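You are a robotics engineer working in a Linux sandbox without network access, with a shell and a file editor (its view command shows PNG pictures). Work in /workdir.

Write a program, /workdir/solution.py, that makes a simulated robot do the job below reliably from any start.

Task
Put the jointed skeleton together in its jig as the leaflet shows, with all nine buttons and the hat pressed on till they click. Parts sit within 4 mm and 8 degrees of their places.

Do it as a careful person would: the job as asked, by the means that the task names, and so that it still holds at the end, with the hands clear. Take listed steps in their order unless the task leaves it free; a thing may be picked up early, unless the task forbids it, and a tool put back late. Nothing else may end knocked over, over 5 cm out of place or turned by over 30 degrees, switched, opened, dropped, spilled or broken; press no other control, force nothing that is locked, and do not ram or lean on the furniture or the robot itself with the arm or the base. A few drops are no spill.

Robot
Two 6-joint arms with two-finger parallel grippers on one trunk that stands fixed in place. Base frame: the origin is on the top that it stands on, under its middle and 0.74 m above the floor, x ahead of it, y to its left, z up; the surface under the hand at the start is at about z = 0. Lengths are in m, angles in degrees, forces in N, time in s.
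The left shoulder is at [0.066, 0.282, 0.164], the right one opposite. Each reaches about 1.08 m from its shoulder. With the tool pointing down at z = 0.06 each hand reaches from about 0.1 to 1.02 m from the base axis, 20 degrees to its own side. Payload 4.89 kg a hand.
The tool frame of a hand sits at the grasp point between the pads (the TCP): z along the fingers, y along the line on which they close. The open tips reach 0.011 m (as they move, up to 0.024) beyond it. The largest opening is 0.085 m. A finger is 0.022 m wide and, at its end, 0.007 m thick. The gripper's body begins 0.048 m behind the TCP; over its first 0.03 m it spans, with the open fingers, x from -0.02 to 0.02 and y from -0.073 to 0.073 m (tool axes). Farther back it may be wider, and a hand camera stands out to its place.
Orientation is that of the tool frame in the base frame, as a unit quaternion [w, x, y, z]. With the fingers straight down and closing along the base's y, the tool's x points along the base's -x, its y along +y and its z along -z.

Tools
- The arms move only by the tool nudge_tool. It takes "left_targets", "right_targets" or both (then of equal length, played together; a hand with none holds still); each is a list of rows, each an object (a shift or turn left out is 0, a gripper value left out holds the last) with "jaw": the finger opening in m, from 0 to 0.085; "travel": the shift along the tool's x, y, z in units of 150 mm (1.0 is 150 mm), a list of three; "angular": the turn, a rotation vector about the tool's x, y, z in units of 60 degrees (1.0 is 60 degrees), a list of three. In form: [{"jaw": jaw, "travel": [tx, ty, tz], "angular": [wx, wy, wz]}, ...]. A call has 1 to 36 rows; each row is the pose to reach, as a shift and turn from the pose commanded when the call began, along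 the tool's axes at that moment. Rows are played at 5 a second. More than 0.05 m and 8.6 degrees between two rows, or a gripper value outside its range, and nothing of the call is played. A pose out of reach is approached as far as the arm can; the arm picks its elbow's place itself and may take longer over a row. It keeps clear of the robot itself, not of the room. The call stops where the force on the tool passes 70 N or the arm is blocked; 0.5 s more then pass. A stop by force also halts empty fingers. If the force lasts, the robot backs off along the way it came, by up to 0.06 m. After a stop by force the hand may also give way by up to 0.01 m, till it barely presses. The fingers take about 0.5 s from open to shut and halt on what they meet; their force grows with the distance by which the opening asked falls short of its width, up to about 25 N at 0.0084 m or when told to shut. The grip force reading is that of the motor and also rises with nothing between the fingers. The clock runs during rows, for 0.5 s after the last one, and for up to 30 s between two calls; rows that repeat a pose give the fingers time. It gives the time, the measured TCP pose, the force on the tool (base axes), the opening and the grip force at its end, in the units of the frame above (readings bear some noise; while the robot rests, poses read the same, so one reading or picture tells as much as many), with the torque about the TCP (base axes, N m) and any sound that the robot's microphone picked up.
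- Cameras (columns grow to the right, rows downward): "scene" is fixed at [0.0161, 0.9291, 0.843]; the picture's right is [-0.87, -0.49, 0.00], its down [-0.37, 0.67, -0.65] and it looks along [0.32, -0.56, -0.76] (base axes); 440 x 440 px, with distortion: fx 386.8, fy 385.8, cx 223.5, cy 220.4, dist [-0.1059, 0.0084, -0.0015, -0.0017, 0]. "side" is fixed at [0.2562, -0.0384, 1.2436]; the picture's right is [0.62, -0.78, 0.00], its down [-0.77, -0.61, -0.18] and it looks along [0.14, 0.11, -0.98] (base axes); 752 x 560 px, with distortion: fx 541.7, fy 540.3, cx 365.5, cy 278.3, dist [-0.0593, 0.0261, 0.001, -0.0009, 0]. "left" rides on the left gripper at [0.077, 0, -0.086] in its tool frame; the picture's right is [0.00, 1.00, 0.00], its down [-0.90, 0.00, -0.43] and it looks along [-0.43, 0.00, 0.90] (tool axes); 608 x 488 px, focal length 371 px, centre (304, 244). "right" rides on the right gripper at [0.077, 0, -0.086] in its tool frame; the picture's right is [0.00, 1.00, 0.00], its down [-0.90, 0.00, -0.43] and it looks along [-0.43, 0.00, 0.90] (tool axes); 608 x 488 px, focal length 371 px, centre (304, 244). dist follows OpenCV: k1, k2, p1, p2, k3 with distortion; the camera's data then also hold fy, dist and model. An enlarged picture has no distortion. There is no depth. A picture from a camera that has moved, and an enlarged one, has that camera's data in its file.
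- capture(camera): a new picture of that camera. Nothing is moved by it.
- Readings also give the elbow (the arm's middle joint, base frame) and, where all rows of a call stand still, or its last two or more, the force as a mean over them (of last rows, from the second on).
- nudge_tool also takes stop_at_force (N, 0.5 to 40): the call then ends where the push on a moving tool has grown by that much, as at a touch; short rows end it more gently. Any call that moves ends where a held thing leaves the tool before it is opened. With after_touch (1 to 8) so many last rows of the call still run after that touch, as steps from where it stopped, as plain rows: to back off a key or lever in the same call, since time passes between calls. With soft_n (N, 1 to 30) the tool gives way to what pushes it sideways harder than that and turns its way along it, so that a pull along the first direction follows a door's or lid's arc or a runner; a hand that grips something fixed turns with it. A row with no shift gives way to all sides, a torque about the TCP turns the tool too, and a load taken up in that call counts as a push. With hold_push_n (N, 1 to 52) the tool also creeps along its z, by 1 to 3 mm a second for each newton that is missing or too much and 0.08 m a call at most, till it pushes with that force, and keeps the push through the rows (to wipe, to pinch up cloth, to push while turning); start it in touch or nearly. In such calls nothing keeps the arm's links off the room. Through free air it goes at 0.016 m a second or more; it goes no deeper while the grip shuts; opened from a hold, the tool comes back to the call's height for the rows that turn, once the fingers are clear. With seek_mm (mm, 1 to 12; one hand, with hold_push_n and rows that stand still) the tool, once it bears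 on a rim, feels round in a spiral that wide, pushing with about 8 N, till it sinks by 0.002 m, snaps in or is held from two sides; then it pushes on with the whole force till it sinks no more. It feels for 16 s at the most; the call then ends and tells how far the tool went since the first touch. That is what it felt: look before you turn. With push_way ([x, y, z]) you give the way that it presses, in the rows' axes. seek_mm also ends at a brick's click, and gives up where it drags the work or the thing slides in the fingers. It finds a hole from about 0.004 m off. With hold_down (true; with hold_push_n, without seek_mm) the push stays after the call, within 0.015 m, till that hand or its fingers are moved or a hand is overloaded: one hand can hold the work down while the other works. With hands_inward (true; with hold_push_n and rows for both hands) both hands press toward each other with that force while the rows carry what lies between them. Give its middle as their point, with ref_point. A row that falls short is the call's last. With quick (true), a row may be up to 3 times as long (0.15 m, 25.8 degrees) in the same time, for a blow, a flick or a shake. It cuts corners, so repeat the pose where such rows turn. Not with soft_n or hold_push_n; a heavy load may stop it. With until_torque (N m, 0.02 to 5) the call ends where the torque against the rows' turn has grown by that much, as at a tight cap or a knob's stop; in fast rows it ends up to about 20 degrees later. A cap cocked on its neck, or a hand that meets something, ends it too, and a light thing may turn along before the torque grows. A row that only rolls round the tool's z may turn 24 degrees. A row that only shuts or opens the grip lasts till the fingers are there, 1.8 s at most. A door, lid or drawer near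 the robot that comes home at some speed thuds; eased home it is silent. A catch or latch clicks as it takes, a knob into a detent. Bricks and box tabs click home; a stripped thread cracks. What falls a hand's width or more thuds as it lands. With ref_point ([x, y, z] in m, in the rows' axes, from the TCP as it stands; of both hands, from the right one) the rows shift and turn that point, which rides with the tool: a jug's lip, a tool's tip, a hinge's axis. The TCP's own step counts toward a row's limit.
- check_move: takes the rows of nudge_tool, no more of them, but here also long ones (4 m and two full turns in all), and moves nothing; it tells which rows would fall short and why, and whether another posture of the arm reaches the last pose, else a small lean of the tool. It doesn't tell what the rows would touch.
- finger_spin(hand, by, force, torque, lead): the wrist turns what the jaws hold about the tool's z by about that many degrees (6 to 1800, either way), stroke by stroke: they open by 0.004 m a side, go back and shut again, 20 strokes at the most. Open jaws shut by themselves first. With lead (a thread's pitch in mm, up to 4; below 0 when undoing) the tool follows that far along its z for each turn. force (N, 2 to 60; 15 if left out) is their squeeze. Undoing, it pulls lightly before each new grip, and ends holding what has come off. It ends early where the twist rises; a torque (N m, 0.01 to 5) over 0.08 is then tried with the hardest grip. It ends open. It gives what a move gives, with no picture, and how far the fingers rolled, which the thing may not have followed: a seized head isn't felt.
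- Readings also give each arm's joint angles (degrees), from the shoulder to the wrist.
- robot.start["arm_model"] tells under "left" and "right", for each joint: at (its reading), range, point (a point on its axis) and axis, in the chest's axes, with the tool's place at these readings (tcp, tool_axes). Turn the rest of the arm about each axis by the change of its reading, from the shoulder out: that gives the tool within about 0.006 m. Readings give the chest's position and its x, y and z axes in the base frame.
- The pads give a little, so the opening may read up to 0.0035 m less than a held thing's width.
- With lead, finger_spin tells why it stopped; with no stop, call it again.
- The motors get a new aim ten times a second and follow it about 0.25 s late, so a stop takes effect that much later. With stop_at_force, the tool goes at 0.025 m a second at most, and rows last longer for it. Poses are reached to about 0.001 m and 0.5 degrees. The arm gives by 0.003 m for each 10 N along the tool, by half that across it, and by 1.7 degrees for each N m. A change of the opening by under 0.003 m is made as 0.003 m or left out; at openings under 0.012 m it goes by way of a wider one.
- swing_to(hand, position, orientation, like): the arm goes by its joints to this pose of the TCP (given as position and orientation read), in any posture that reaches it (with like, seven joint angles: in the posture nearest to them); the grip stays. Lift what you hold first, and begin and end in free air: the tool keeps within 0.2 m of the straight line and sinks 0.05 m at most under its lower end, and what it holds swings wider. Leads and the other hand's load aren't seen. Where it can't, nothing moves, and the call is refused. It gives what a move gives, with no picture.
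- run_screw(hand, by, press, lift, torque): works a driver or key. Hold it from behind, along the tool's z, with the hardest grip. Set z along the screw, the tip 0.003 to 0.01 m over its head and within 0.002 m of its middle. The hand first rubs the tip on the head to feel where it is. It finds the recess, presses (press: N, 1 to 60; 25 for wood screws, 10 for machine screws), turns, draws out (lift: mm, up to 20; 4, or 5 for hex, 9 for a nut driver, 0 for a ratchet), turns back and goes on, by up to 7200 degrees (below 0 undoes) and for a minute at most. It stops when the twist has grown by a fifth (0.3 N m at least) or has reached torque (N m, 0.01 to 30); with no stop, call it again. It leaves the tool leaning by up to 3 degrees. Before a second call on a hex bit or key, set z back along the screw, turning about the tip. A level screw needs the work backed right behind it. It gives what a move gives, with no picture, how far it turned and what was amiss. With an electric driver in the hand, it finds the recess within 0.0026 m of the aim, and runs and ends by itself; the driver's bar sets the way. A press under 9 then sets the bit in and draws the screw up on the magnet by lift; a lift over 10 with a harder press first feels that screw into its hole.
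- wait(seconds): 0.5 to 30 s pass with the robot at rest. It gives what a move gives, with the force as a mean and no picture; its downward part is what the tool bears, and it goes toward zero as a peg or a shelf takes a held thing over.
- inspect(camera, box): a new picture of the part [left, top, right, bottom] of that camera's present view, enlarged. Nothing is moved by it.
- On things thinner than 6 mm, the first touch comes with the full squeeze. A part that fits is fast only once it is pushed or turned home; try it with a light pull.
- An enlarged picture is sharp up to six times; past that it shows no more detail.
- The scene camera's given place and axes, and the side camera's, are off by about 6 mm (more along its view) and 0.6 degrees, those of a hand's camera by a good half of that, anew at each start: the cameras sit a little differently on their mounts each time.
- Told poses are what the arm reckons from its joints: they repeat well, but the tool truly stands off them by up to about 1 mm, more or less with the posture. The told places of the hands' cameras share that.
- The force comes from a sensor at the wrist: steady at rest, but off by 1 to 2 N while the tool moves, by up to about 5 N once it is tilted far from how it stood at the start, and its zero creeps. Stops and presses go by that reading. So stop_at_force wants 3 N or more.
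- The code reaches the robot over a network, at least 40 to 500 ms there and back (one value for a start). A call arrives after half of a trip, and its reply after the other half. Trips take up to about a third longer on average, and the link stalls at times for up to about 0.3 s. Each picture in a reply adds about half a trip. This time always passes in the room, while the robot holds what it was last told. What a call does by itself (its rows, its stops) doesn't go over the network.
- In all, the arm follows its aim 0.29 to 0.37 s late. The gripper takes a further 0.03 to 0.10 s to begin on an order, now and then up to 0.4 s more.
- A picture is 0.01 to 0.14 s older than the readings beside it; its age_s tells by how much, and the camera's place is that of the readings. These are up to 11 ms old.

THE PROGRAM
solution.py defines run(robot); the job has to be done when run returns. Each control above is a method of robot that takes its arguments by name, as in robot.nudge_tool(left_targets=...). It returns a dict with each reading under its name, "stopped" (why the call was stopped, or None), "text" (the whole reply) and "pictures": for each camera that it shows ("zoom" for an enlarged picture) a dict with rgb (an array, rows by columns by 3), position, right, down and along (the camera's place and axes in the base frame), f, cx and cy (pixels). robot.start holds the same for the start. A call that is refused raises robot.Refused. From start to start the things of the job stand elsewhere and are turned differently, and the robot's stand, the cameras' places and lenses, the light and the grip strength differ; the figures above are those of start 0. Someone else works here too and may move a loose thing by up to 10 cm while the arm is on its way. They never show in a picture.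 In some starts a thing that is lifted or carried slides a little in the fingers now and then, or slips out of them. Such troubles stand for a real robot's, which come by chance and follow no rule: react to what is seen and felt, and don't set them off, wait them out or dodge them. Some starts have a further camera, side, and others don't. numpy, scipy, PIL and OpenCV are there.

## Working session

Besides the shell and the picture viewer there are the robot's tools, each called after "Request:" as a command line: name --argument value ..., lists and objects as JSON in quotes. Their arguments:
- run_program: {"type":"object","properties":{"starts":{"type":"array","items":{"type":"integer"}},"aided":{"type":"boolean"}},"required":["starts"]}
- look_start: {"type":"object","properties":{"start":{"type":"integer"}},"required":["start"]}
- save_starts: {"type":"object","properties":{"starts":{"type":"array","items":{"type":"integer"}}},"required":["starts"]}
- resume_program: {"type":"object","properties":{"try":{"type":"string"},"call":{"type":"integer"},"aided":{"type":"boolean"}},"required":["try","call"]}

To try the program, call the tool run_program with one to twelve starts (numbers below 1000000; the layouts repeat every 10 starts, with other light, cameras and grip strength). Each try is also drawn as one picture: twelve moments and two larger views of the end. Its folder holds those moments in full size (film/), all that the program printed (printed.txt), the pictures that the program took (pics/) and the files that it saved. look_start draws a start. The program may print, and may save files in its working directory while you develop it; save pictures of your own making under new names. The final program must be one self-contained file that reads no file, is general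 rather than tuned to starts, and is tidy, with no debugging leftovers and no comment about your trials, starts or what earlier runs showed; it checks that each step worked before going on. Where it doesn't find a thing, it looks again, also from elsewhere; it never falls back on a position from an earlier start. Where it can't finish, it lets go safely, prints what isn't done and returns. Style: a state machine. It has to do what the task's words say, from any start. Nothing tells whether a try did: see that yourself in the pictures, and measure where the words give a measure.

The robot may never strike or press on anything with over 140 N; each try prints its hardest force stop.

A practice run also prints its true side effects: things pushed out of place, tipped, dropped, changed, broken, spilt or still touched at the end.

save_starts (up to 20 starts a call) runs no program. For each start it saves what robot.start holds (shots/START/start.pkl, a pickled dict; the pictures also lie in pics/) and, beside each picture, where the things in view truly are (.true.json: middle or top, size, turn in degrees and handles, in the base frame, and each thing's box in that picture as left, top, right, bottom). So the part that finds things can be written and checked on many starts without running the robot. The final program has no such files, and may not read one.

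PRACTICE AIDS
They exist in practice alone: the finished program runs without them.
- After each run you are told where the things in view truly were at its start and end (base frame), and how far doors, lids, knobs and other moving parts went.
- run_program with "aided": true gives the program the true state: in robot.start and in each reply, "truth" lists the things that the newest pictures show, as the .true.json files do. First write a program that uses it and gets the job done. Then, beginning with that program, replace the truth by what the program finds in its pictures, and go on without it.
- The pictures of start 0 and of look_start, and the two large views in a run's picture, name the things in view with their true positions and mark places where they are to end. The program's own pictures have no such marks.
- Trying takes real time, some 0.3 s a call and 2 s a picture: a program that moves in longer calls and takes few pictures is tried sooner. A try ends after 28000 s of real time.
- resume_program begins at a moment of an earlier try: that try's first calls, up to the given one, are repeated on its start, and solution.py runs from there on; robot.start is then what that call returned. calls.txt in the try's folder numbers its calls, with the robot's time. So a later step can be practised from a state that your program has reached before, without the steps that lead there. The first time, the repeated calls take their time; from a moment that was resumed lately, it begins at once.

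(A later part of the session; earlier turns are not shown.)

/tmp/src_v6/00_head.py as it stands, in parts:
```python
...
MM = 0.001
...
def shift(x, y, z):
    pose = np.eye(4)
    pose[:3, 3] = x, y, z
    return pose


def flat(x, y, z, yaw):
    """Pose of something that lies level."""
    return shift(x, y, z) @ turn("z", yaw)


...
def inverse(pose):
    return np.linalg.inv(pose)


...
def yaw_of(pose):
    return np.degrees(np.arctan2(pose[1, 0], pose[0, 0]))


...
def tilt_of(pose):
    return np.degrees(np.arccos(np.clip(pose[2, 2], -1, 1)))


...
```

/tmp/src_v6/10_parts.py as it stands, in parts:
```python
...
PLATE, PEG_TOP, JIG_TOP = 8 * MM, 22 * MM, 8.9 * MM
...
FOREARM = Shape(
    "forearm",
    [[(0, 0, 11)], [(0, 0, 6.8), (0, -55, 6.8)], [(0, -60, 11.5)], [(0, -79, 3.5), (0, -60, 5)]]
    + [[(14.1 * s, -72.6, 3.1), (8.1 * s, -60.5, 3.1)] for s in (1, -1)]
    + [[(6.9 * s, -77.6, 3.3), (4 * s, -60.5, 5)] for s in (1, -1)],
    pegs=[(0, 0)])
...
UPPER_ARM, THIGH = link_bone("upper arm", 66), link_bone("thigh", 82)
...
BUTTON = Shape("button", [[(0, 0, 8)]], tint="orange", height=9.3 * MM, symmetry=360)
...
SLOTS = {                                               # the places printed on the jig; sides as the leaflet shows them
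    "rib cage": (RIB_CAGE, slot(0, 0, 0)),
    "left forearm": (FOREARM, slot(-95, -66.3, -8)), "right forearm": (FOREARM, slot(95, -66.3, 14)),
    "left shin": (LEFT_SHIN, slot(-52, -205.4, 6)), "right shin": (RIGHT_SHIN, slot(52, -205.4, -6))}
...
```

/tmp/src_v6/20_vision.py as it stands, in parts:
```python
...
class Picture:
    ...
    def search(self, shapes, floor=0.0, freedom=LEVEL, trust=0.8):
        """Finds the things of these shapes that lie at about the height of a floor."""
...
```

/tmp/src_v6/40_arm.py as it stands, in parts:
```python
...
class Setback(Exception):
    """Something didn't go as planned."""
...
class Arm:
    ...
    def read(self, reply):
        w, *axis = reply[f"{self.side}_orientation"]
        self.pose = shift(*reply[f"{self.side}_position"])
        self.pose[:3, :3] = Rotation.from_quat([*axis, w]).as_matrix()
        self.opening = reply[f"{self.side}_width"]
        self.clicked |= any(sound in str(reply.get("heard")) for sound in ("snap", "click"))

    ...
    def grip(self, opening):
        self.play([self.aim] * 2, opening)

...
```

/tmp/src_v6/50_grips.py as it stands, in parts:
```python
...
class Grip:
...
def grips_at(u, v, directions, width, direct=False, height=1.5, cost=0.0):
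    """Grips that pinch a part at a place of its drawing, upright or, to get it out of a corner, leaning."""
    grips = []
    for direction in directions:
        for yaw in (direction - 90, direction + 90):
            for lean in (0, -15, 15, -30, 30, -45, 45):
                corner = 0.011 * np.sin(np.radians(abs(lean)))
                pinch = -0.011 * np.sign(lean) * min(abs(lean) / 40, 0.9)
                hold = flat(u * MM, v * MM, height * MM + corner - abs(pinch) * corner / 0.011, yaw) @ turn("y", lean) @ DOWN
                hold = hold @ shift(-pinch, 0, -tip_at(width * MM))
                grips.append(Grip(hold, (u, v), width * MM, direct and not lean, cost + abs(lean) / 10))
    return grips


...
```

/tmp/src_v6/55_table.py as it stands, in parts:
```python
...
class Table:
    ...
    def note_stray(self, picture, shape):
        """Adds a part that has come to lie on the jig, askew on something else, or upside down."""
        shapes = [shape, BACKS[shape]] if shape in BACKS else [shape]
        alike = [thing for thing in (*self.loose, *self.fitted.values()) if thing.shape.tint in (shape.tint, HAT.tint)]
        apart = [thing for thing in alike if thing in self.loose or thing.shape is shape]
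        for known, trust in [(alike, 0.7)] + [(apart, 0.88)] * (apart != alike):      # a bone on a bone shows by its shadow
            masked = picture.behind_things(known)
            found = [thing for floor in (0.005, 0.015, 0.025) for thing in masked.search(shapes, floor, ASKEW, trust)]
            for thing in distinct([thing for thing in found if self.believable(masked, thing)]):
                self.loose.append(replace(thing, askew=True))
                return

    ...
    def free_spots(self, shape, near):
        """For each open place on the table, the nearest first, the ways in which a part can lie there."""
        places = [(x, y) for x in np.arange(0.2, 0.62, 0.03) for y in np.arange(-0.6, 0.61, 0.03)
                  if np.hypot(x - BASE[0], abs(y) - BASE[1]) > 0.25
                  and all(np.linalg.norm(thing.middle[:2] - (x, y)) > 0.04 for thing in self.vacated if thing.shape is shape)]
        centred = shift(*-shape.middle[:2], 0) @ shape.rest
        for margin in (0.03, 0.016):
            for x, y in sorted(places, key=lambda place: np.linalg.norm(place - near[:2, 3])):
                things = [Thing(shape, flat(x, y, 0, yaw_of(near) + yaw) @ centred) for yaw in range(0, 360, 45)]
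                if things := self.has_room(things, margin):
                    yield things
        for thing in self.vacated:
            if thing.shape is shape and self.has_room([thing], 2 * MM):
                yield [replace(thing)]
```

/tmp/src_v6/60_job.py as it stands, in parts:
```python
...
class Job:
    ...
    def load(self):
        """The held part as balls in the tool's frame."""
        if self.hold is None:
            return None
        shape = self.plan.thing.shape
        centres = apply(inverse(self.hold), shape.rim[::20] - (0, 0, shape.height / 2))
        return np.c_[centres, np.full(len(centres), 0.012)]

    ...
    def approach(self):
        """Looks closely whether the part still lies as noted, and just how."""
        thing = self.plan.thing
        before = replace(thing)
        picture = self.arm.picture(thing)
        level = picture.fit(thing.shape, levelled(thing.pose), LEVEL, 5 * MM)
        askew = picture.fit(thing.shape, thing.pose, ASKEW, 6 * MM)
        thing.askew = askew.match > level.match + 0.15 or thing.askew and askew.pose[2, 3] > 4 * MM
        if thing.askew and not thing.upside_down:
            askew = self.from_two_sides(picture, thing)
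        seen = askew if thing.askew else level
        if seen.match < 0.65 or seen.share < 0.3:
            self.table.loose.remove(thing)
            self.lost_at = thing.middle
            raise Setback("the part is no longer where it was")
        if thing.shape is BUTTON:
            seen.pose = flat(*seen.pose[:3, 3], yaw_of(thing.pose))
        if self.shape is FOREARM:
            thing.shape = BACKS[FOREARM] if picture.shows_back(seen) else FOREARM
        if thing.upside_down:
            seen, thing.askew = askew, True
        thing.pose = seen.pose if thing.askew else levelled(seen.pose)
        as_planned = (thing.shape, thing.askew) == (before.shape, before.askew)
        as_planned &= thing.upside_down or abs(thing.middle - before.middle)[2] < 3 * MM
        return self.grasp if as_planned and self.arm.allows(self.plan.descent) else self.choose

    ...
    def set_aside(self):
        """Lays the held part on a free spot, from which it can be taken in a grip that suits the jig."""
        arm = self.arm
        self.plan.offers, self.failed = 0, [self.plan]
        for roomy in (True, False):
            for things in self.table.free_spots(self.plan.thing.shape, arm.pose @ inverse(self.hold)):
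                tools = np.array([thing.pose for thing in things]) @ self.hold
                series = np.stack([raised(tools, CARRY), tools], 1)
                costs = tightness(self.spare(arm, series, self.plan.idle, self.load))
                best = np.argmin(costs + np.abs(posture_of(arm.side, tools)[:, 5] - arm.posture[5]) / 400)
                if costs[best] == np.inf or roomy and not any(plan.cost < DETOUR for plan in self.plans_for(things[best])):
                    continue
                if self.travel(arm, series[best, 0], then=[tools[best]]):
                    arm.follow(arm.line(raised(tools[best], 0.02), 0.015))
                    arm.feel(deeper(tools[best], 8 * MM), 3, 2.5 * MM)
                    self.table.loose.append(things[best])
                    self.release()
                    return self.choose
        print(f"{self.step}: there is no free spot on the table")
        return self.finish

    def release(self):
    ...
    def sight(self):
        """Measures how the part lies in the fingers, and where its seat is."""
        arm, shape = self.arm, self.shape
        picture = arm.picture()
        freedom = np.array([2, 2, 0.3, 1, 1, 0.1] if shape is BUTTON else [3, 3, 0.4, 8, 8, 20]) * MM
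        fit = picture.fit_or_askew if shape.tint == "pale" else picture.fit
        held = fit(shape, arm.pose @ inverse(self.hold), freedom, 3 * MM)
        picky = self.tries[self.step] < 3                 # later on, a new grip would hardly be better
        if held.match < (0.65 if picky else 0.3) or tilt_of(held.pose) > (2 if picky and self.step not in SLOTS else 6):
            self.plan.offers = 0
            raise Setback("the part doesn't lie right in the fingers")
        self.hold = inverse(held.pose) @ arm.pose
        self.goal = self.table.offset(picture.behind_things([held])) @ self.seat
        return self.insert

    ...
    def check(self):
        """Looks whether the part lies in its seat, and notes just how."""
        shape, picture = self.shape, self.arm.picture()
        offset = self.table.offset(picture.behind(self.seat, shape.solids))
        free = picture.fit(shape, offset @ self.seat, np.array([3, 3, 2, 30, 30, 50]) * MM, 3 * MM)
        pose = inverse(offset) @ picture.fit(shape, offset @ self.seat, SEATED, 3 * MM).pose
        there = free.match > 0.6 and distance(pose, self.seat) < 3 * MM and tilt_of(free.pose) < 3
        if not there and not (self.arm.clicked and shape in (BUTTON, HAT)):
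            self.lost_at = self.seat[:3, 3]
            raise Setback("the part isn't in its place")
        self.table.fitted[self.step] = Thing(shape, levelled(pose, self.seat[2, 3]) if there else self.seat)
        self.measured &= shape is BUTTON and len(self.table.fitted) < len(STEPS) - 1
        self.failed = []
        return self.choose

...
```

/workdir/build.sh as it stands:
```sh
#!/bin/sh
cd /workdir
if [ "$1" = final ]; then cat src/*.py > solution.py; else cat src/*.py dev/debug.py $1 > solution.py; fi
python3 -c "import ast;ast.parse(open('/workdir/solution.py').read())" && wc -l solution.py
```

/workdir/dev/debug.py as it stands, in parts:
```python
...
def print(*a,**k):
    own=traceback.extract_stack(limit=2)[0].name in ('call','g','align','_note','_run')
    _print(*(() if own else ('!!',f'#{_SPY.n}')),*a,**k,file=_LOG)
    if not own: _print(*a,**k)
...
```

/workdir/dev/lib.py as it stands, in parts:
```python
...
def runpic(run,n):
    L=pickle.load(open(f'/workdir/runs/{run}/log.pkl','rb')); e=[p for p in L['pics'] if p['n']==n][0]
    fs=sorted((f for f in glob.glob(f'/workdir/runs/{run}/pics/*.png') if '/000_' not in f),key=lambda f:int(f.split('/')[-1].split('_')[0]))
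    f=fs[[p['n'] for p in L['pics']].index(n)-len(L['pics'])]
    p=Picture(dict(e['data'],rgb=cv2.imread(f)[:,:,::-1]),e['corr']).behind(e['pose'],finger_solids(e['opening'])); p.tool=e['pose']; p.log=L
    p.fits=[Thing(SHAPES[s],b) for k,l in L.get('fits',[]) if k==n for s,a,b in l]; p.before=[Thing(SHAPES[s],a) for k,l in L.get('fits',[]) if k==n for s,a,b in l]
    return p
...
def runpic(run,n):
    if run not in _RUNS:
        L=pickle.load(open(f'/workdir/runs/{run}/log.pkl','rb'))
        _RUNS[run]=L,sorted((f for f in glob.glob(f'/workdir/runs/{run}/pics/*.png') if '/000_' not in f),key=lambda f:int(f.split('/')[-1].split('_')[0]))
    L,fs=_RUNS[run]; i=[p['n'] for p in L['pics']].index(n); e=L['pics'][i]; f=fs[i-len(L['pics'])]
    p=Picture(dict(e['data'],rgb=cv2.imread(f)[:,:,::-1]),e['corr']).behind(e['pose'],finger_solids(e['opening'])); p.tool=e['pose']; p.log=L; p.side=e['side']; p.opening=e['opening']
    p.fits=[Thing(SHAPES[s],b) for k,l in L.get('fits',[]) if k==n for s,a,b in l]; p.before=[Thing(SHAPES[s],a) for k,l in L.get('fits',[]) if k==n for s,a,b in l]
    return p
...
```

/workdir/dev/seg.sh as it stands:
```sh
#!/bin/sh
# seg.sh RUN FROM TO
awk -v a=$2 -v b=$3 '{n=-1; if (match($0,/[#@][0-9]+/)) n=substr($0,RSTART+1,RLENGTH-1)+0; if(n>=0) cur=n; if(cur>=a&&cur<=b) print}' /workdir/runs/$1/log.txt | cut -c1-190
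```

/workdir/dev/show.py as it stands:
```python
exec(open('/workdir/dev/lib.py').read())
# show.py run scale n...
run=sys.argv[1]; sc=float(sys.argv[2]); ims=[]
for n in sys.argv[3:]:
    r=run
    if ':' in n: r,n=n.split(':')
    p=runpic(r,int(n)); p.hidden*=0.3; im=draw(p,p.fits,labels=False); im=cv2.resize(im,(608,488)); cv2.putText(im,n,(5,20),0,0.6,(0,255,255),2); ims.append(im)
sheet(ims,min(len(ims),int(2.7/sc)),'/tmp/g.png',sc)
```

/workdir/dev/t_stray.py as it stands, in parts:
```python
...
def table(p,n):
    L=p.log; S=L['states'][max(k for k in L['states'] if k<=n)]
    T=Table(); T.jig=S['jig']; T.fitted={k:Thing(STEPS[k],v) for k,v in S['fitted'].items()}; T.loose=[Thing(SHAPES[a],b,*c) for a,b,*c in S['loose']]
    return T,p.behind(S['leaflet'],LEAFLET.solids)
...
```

Request:
run_program --starts '[88]'

```text
start 88: the program ran to its end; ended at 982 s after 599 calls; force stops 0; side effects: none; picture: runs/037_start88/film.png
truly, at the start (base frame, m): rib cage middle [0.362, 0.426, 0.011], turned -91.0 degrees; forearm bone middle [0.489, 0.635, 0.011], turned 93.0 degrees; shin bone middle [0.218, 0.523, 0.011], turned -50.0 degrees; forearm bone middle [0.118, -0.099, 0.011], turned -65.0 degrees; shin bone middle [0.276, -0.395, 0.011], turned 57.0 degrees; skull middle [0.447, -0.163, 0.007], turned -29.0 degrees; upper arm bone middle [0.645, 0.468, 0.004], turned 47.0 degrees; thigh bone middle [0.486, 0.342, 0.004], turned 13.0 degrees; upper arm bone middle [0.503, -0.297, 0.004], turned -67.0 degrees; thigh bone middle [0.612, -0.431, 0.004], turned -129.0 degrees; orange button middle [0.506, 0.196, 0.006], turned -67.0 degrees; orange button middle [0.163, 0.383, 0.006], turned 88.0 degrees; orange button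 middle [0.309, 0.554, 0.006], turned 3.0 degrees; orange button middle [0.517, 0.423, 0.006], turned 39.0 degrees; orange button middle [0.645, -0.318, 0.006], turned -82.0 degrees; orange button middle [0.516, 0.0, 0.006], turned -122.0 degrees
truly, at the end (base frame, m): rib cage middle [0.344, 0.128, 0.02], turned 0.0 degrees; forearm bone middle [0.448, 0.092, 0.02], turned 14.0 degrees; shin bone middle [0.286, -0.047, 0.02], turned 6.0 degrees; forearm bone middle [0.245, 0.091, 0.02], turned -7.0 degrees; shin bone middle [0.403, -0.046, 0.02], turned -6.0 degrees; skull middle [0.345, 0.227, 0.024], turned -2.0 degrees; upper arm bone middle [0.274, 0.149, 0.021], turned -47.0 degrees; thigh bone middle [0.305, 0.028, 0.021], turned -16.0 degrees; upper arm bone middle [0.415, 0.15, 0.021], turned 48.0 degrees; thigh bone middle [0.384, 0.028, 0.021], turned -162.0 degrees; orange button middle [0.316, 0.067, 0.031], turned -68.0 degrees; orange button middle [0.396, -0.011, 0.031], turned 29.0 degrees; orange button middle [0.372, 0.067, 0.031], turned -86.0 degrees; orange button middle [0.293, -0.012, 0.031], turned -21.0 degrees; orange button middle [0.25, 0.126, 0.031], turned -21.0 degrees; orange button middle [0.44, 0.127, 0.031], turned -122.0 degrees
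hat: the part doesn't go down on its seat
The skeleton is put together.
```

View /workdir/runs/037_start88/film.png

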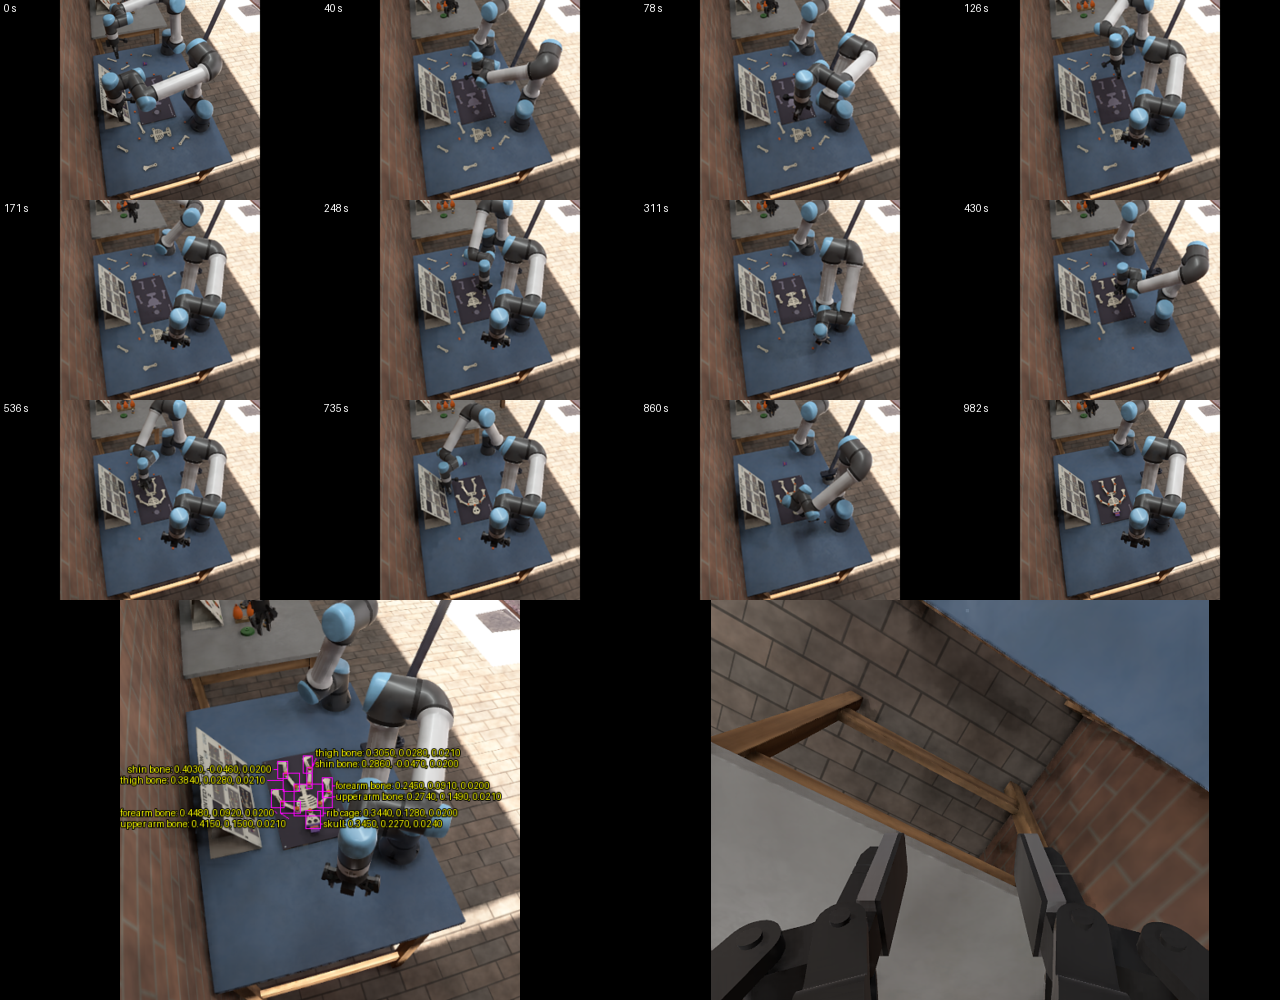

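```bash
cd /workdir; ls runs/037_start88; sh dev/seg.sh 036_start84 250 330
```

```text
calls.txt
film
film.png
pics
printed.txt
solution.py
    #250 l n=4 [6] -> p=[453.9 407.6  25.8] F=[-0.4, 0.8, -0.4] w=0.0208  
       short 0.5 side [ 0.28 -0.08]
!! #256 left thigh: PRACTICE DROP
  #259 recover -> look_nearby
  #266 look_nearby -> choose
    pic#269 remeasure/assembly: d=[0.03 1.12 0.01] rot=[ 0.   -0.07  0.16] match=0.97 share=0.86
  #269 measure -> choose
[488.6s @269 582s] left thigh: left at (359.7,-180.5,0.0 y113.9 t0.0) offers=3 lean=0 w=14 idle=60.0 cost=2.2
    pic#273 approach/thigh: d=[ 0.26 -0.59  0.06] rot=[ 0.    0.01 -0.02] match=1.00 share=0.98
    pic#273 approach/thigh: d=[ 0.62 -0.6  -1.24] rot=[ 0.2   0.98 -0.04] match=1.00 share=0.97
    #279 l n=5 [6] -> p=[ 359.9 -180.2   25.5] F=[-0.1, 0.7, -0.7] w=0.0208  
       short 0.2 side [-0.05 -0.43]
    pic#284 fit_or_askew/thigh: d=[-0.02  0.1  -0.17] rot=[0.04 0.32 0.06] match=0.98 share=0.42
    pic#284 fit_or_askew/thigh: d=[ 0.2   0.11 -0.64] rot=[0.33 0.62 0.02] match=0.98 share=0.42
    pic#284 sight/assembly: d=[ 0.68 -0.59  0.15] rot=[-0.1  -0.13  0.17] match=0.98 share=0.36
    #287 l n=10 [7] -> p=[306.   29.   42.6] F=[-1.2, 0.9, 5.6] w=0.0135  
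       short 2.5 side [0.38 0.08]
    pic#291 check/assembly: d=[ 0.66 -0.4   0.25] rot=[-0.12  0.01  0.16] match=0.93 share=0.41
    pic#291 check/thigh: d=[ 0.18  0.08 -1.34] rot=[0.05 0.68 0.1 ] match=0.96 share=1.00
    pic#291 check/thigh: d=[-0.29  0.09 -0.03] rot=[ 0.   -0.    0.12] match=0.96 share=1.00
    pic#294 remeasure/assembly: d=[-0.03  0.53  0.23] rot=[-0.07 -0.15  0.13] match=0.98 share=0.83
  #294 measure -> choose
  #304 search -> choose
[538.2s @304 628s] right thigh: left at (419.3,149.8,11.0 y51.0 t15.8) offers=0 lean=0 w=14 idle=60.0 cost=11.4 ASKEW
    pic#307 approach/thigh: d=[-2.94 -0.5  -1.16] rot=[-0.81 -0.02  2.83] match=0.36 share=0.93
    pic#307 approach/thigh: d=[-1.69 -0.79  1.59] rot=[3.93 5.05 1.89] match=0.64 share=0.94
    pic#310 from_two_sides/thigh: d=[-0.02 -0.02  0.03] rot=[-0.83 -0.42 -0.26] match=0.69 share=0.90
[544.1s @311 632s] right thigh: left at (422.6,145.3,16.8 y48.0 t0.6) offers=0 lean=0 w=14 idle=60.0 cost=8.5 ASKEW
    pic#314 approach/thigh: d=[ 3.84 -0.77 -0.15] rot=[ 0.    0.01 -0.63] match=0.31 share=1.00
    pic#314 approach/thigh: d=[ 0.31 -0.06 -1.95] rot=[-0.32  0.78 -0.02] match=0.66 share=1.00
    pic#317 from_two_sides/thigh: d=[-0.02 -0.01  0.08] rot=[-0.9  -0.16 -0.03] match=0.69 share=0.93
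    #324 l n=7 [6] -> p=[422.6 145.3  38.8] F=[0.0, 0.9, -0.3] w=0.0205  
       short -0.9 side [-0.2  -0.04]
    #330 l n=12 [3] -> p=[409.2 390.4  24.3] F=[0.3, 0.3, 0.9] w=0.0135  STOP
       short 9.8 side [-0.78 -0.41]
```

```bash
cd /workdir; python3 - <<'E'
import pickle
for r in ('036_start84','036_start86'):
    L=pickle.load(open(f'runs/{r}/log.pkl','rb')); print(r,[p['n'] for p in L['pics'] if 255<p['n']<400])
E
sh dev/seg.sh 036_start86 360 400; tail -30 runs/037_start88/calls.txt | cut -c1-200
```

```text
036_start84 [262, 266, 269, 273, 284, 291, 294, 297, 301, 304, 307, 310, 314, 317, 336, 339, 343, 346, 350, 353, 356, 360, 361, 362, 365, 368, 371, 376, 379, 382, 386, 390, 393, 397]
036_start86 [271, 274, 277, 280, 307, 318, 327, 331, 337, 346, 354, 357, 360, 375, 379, 382, 386, 389, 393, 397]
    pic#360 approach/thigh: d=[0.36 0.4  0.15] rot=[-0.    0.01 -0.25] match=1.00 share=1.00
    pic#360 approach/thigh: d=[ 0.54  0.41 -0.45] rot=[ 0.18  0.56 -0.26] match=1.00 share=0.99
    #363 l n=5 [6] -> p=[450.3 382.3  25.8] F=[-0.2, -0.1, 0.1] w=0.0204  
       short 0.5 side [ 0.06 -0.24]
!! #369 left thigh: PRACTICE DROP
  #372 recover -> look_nearby
  #379 look_nearby -> choose
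    pic#382 remeasure/assembly: d=[ 0.49  0.68 -0.13] rot=[ 0.01 -0.05 -0.28] match=0.95 share=0.88
  #382 measure -> choose
[608.3s @382 738s] left thigh: left at (274.3,155.7,8.8 y137.1 t15.0) offers=0 lean=0 w=22 idle=60.0 cost=12.0 ASKEW
    pic#386 approach/thigh: d=[-7.13  2.89  1.98] rot=[ 1.21 -0.18  4.62] match=0.58 share=1.00
    pic#386 approach/thigh: d=[ 3.28  3.21 -9.59] rot=[ 3.21 13.44  4.98] match=0.59 share=1.00
    pic#389 from_two_sides/thigh: d=[-0.04  0.04 -0.06] rot=[-0.39  0.17  0.15] match=0.62 share=1.00
!! #390 left thigh: the part is no longer where it was
  #390 recover -> look_nearby
  #397 look_nearby -> choose
[630.7s @397 759s] left thigh: left at (404.2,-211.8,-0.0 y174.1 t0.0) offers=3 lean=0 w=14 idle=60.0 cost=1.9
    pic#400 approach/thigh: d=[ 0.96  0.9  -0.14] rot=[-0.   0.  -0.3] match=1.00 share=1.00
    pic#400 approach/thigh: d=[ 1.28  0.91 -1.18] rot=[ 0.14  0.67 -0.3 ] match=1.00 share=1.00
570 932.4 s nudge_tool
571 933.7 s nudge_tool
572 935.6 s nudge_tool
573 937.1 s nudge_tool
574 939.0 s nudge_tool
575 939.2 s check_move
576 944.1 s nudge_tool
577 948.8 s nudge_tool
578 949.1 s capture
579 950.6 s nudge_tool
580 951.9 s nudge_tool
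581 953.2 s nudge_tool
582 955.1 s nudge_tool
583 956.4 s nudge_tool
584 957.9 s nudge_tool
585 958.2 s check_move
586 959.5 s nudge_tool
587 959.7 s capture
588 961.2 s nudge_tool
589 962.5 s nudge_tool
590 964.6 s nudge_tool
591 965.7 s nudge_tool
592 967.6 s nudge_tool
593 968.7 s nudge_tool
594 970.2 s nudge_tool
595 971.9 s nudge_tool
596 972.1 s capture
597 972.8 s check_move
598 977.7 s nudge_tool
599 982.3 s nudge_tool
```

```bash
cd /workdir; python3 dev/show.py 036_start84 0.85 262 266 269 036_start86:375 036_start86:379 036_start86:382
```

```text
(no output)
```

View /tmp/g.png

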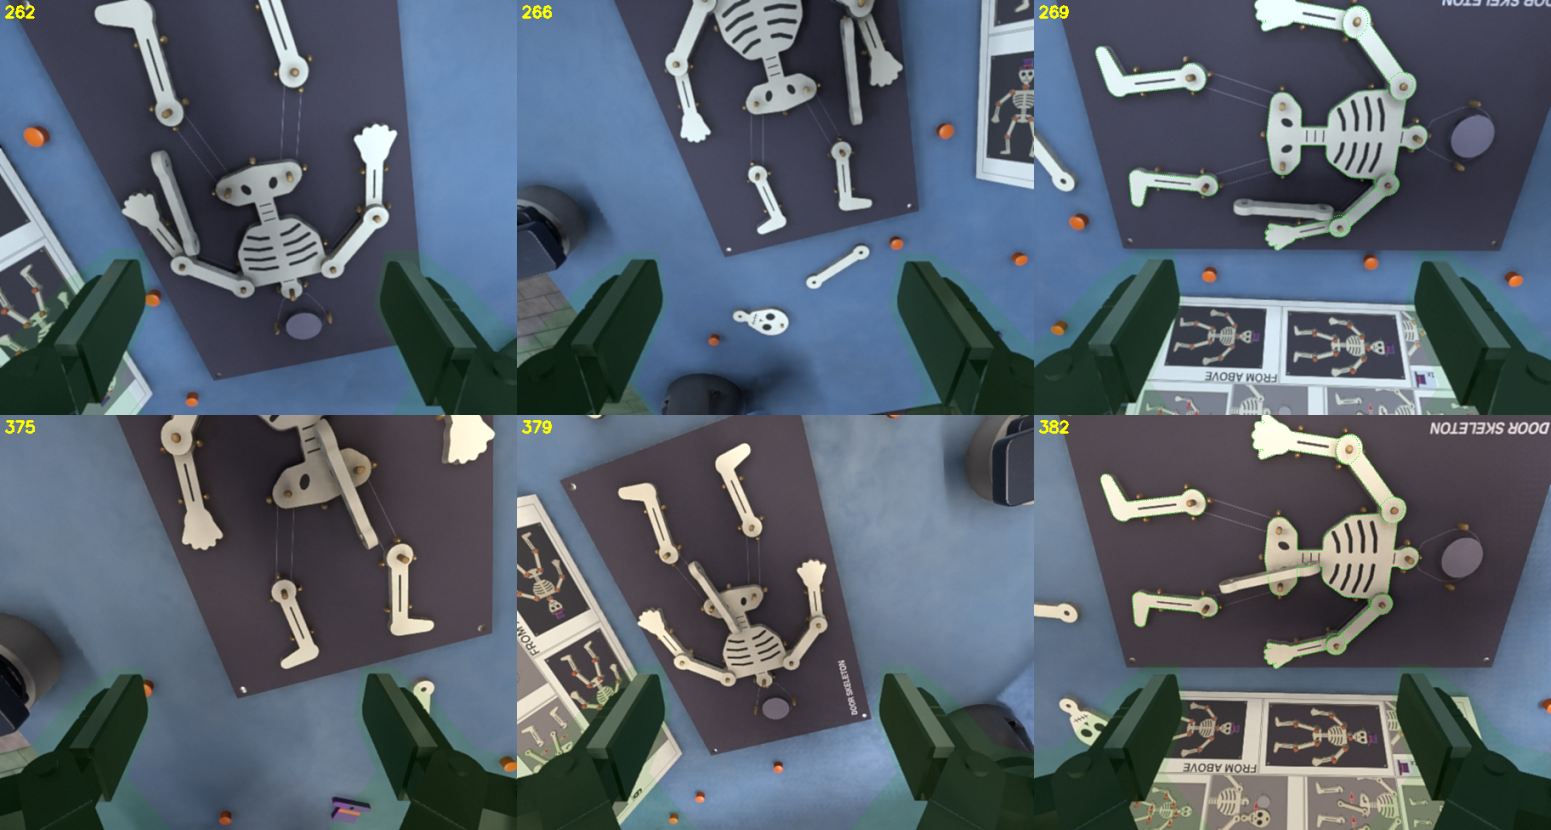

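```bash
cd /workdir; cut -c1-200 runs/036_start83/log.txt | head -60
```

```text
    pic#26 survey/leaflet: d=[-0.01 -3.64  4.81] rot=[ 0.14  0.18 -0.63] match=1.00 share=0.96
    pic#60 survey/leaflet: d=[ 0.43 -0.66  1.16] rot=[0.03 0.01 0.24] match=1.00 share=0.94
survey 185.8 401s jig (294.9,145.5,0.0 y0.1 t0.0) leaflet (521.5,51.9,0.0 y-0.1 t0.0) wall 0.7380000000000001 [('left', array([ 0.34, -3.95,  4.42, -4.  ,  6.8 , -8.91])), ('right', array([-0.92, -1.4
  counts complete
    #74 check: 36 rows: right hand would fall short: row 35, 36 (row 35: the arm would meet the robot's body; short by 0.005 m and 0.0 degrees; no clear posture reaches the l
    #76 check: 36 rows: right hand would fall short: row 35, 36 (row 35: the arm would meet the robot's body; short by 0.005 m and 0.0 degrees; no clear posture reaches the l
[209.2s @71 412s] rib cage: right at (10.7,290.6,-0.3 y73.3 t0.0) offers=0 lean=15 w=16 idle=105.0 cost=11.1
    pic#81 approach/rib cage: d=[1.   0.94 0.2 ] rot=[-0.06 -0.    0.2 ] match=0.99 share=0.83
    pic#81 approach/rib cage: d=[ 1.09  0.93 -0.12] rot=[-0.08 -0.    0.2 ] match=0.99 share=0.83
    #86 r n=5 [6] -> p=[104.9 263.4  28.6] F=[0.5, -0.4, 6.0] w=0.0232  
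       short 1.2 side [-0.42 -0.07]
    #89 r n=5 [] -> p=[116.9 259.6  72.7] F=[0.0, 0.0, 0.4] w=0.0  stopped in row 4 (right hand): the held thing left the tool; the commanded pose is now the measured one
!! #89 rib cage: stopped in row 4 (right hand): the held thing left the tool; the commanded pose is now the measured one
  #92 recover -> look_nearby
  #99 look_nearby -> choose
[262.5s @99 443s] rib cage: right at (13.8,290.0,-0.1 y73.5 t0.0) offers=3 lean=0 w=16 idle=105.0 cost=5.8
    pic#106 approach/rib cage: d=[-0.03  0.94 -0.17] rot=[-0.    0.01  0.18] match=0.99 share=0.80
    pic#106 approach/rib cage: d=[-0.02  0.94 -0.34] rot=[-0.07  0.07  0.18] match=0.99 share=0.80
    #109 r n=5 [6] -> p=[107.2 263.2  25. ] F=[-0.2, -0.2, 0.6] w=0.0229  
       short -0.3 side [0.16 0.05]
    pic#114 fit_or_askew/rib cage: d=[-2.46  1.32 -0.  ] rot=[-0.01  0.04 -0.72] match=0.21 share=0.54
    pic#114 fit_or_askew/rib cage: d=[-0.28 -0.29 11.04] rot=[ -0.71 -17.35  -0.65] match=0.98 share=0.57
!! #114 rib cage: the part doesn't lie right in the fingers
  #116 recover -> set_aside
!! #116 rib cage: there is no free spot on the table
  #116 set_aside -> finish
    #117 r n=20 [4] -> p=[294.6  48.1  34.9] F=[0.2, 0.2, 0.9] w=0.016  STOP
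       short 9.4 side [0.16 0.52]
!! #124 Not done: rib cage, left forearm, right forearm, left shin, right shin, left upper arm, right upper arm, left thigh, right thigh, skull, neck button, left shoulder button, right shoulder butto
END clock 299.5 calls 124 pics 25 472s
```

```bash
cd /workdir; python3 - <<'E'
import re,glob,collections
rows=[]
for f in sorted(glob.glob('runs/0[23]*/log.txt')):
    d=collections.OrderedDict()
    for l in open(f):
        m=re.search(r'pic#(\d+) (approach|from_two_sides|check)/([a-z ]+): .*match=([\d.]+) share=([\d.]+)',l)
        if m and m.group(3)!='assembly':
            k=(int(m.group(1)),m.group(2),m.group(3)); d[k]=max(d.get(k,(0,0)),(float(m.group(4)),float(m.group(5))))
    for k,v in d.items(): rows.append((f.split('/')[1],*k,*v))
for kind in ('approach','from_two_sides','check'):
    r=[x for x in rows if x[2]==kind]; print(kind,len(r))
    print('  ',[f"{x[0][:3]}/{x[0][9:]}#{x[1]} {x[3][:6]} {x[4]}" for x in r if 0.55<x[4]<0.84 and x[3] not in('button',)][:70])
E
```

```text
approach 1010
   ['034/79#117 forear 0.69', '034/79#148 forear 0.7', '034/79#176 forear 0.76', '034/79#205 forear 0.75', '034/79#261 forear 0.71', '036/84#307 thigh 0.64', '036/84#314 thigh 0.66', '036/84#336 thigh 0.63', '036/84#379 thigh 0.62', '036/84#453 thigh 0.68', '036/86#386 thigh 0.59', '036/86#503 thigh 0.66', '036/86#524 thigh 0.64']
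from_two_sides 80
   ['036/84#310 thigh 0.69', '036/84#317 thigh 0.69', '036/84#382 thigh 0.62', '036/86#389 thigh 0.62', '036/86#460 thigh 0.56', '036/86#475 thigh 0.67', '036/86#499 thigh 0.66', '036/86#506 thigh 0.69']
check 639
   ['021/54#536 hat 0.8', '022/66#607 hat 0.83', '032/70#730 hat 0.8', '032/76#652 hat 0.79', '032/77#564 hat 0.78', '036/84#473 thigh 0.7']
```

```bash
cd /workdir; python3 - <<'E'
import re
def sub(f,a,b):
    s=open(f).read(); assert s.count(a)==1,(f,a,s.count(a)); open(f,'w').write(s.replace(a,b))
sub('src/55_table.py','''        apart = [thing for thing in alike if thing in self.loose or thing.shape is shape]
        for known, trust in [(alike, 0.7)] + [(apart, 0.88)] * (apart != alike):      # a bone on a bone shows by its shadow
''','''        apart = [thing for thing in alike if thing is not self.fitted.get("rib cage")]
        for known, trust in [(alike, 0.7)] + [(apart, 0.8)] * (apart != alike):       # on the rib cage it shows by its shadow
''')
sub('src/55_table.py','np.arange(0.2, 0.62, 0.03) for y in np.arange(-0.6, 0.61, 0.03)','np.arange(0.14, 0.69, 0.03) for y in np.arange(-0.66, 0.67, 0.03)')
sub('src/60_job.py','''        if seen.match < 0.65 or seen.share < 0.3:''','''        if seen.match < (0.65 if thing.shape is BUTTON else 0.74) or seen.share < 0.3:''')
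sub('src/60_job.py','''        print(f"{self.step}: there is no free spot on the table")
        return self.finish
''','''        self.plan.offers = int(self.plan.grip.direct and not self.plan.thing.upside_down)
        raise Setback("there is no free spot on the table")
''')
sub('src/60_job.py','''        picky = self.tries[self.step] < 3                 # later on, a new grip would hardly be better
''','''        if held.askew and self.step in SLOTS:             # it hangs from the fingers, and swings back as it is set down
            pinch = shift(*self.plan.grip.place, PLATE / 2)
            held.pose = flat(*(held.pose @ pinch)[:2, 3], (arm.pose @ inverse(self.hold) @ pinch)[2, 3], yaw_of(held.pose)) @ inverse(pinch)
        picky = self.tries[self.step] < 3                 # later on, a new grip would hardly be better
''')
sub('src/50_grips.py','Grip(hold, (u, v), width * MM','Grip(hold, (u * MM, v * MM), width * MM')
sub('src/60_job.py','there = free.match > 0.6 and','there = free.match > (0.74 if shape.tint == "pale" else 0.6) and')
E
python3 - <<'E'
exec(open('/workdir/dev/t_stray.py').read().split("if __name__")[0])
for run,ns,shape in (('032_start79',[112,116,139,143,180],FOREARM),('036_start84',[262,266,297,301,304],THIGH),('036_start86',[375,379],THIGH)):
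    for n in ns:
        p=runpic(run,n); T,q=table(p,n); k=len(T.loose); T.note_stray(q,shape)
        print(run,n,[f'{t.shape.name} {(t.middle*1e3).round()} tilt {tilt_of(t.pose):.0f} m{t.match:.2f} s{t.share:.2f}' for t in T.loose[k:]],flush=True)
E
```

```text
032_start79 112 ['forearm [331.   5.  29.] tilt 8 m0.95 s0.56']
032_start79 116 ['forearm [331.   8.  31.] tilt 9 m0.93 s0.57']
032_start79 139 ['forearm [331.   6.  29.] tilt 11 m0.94 s0.61']
032_start79 143 ['forearm [334.   7.  32.] tilt 13 m0.97 s0.63']
032_start79 180 ['forearm [331.   7.  28.] tilt 9 m0.95 s0.58']
036_start84 262 []
036_start84 266 []
036_start84 297 []
036_start84 301 []
036_start84 304 []
036_start86 375 []
036_start86 379 []
```

```bash
cd /workdir; ./build.sh
```

```text
1601 solution.py
```

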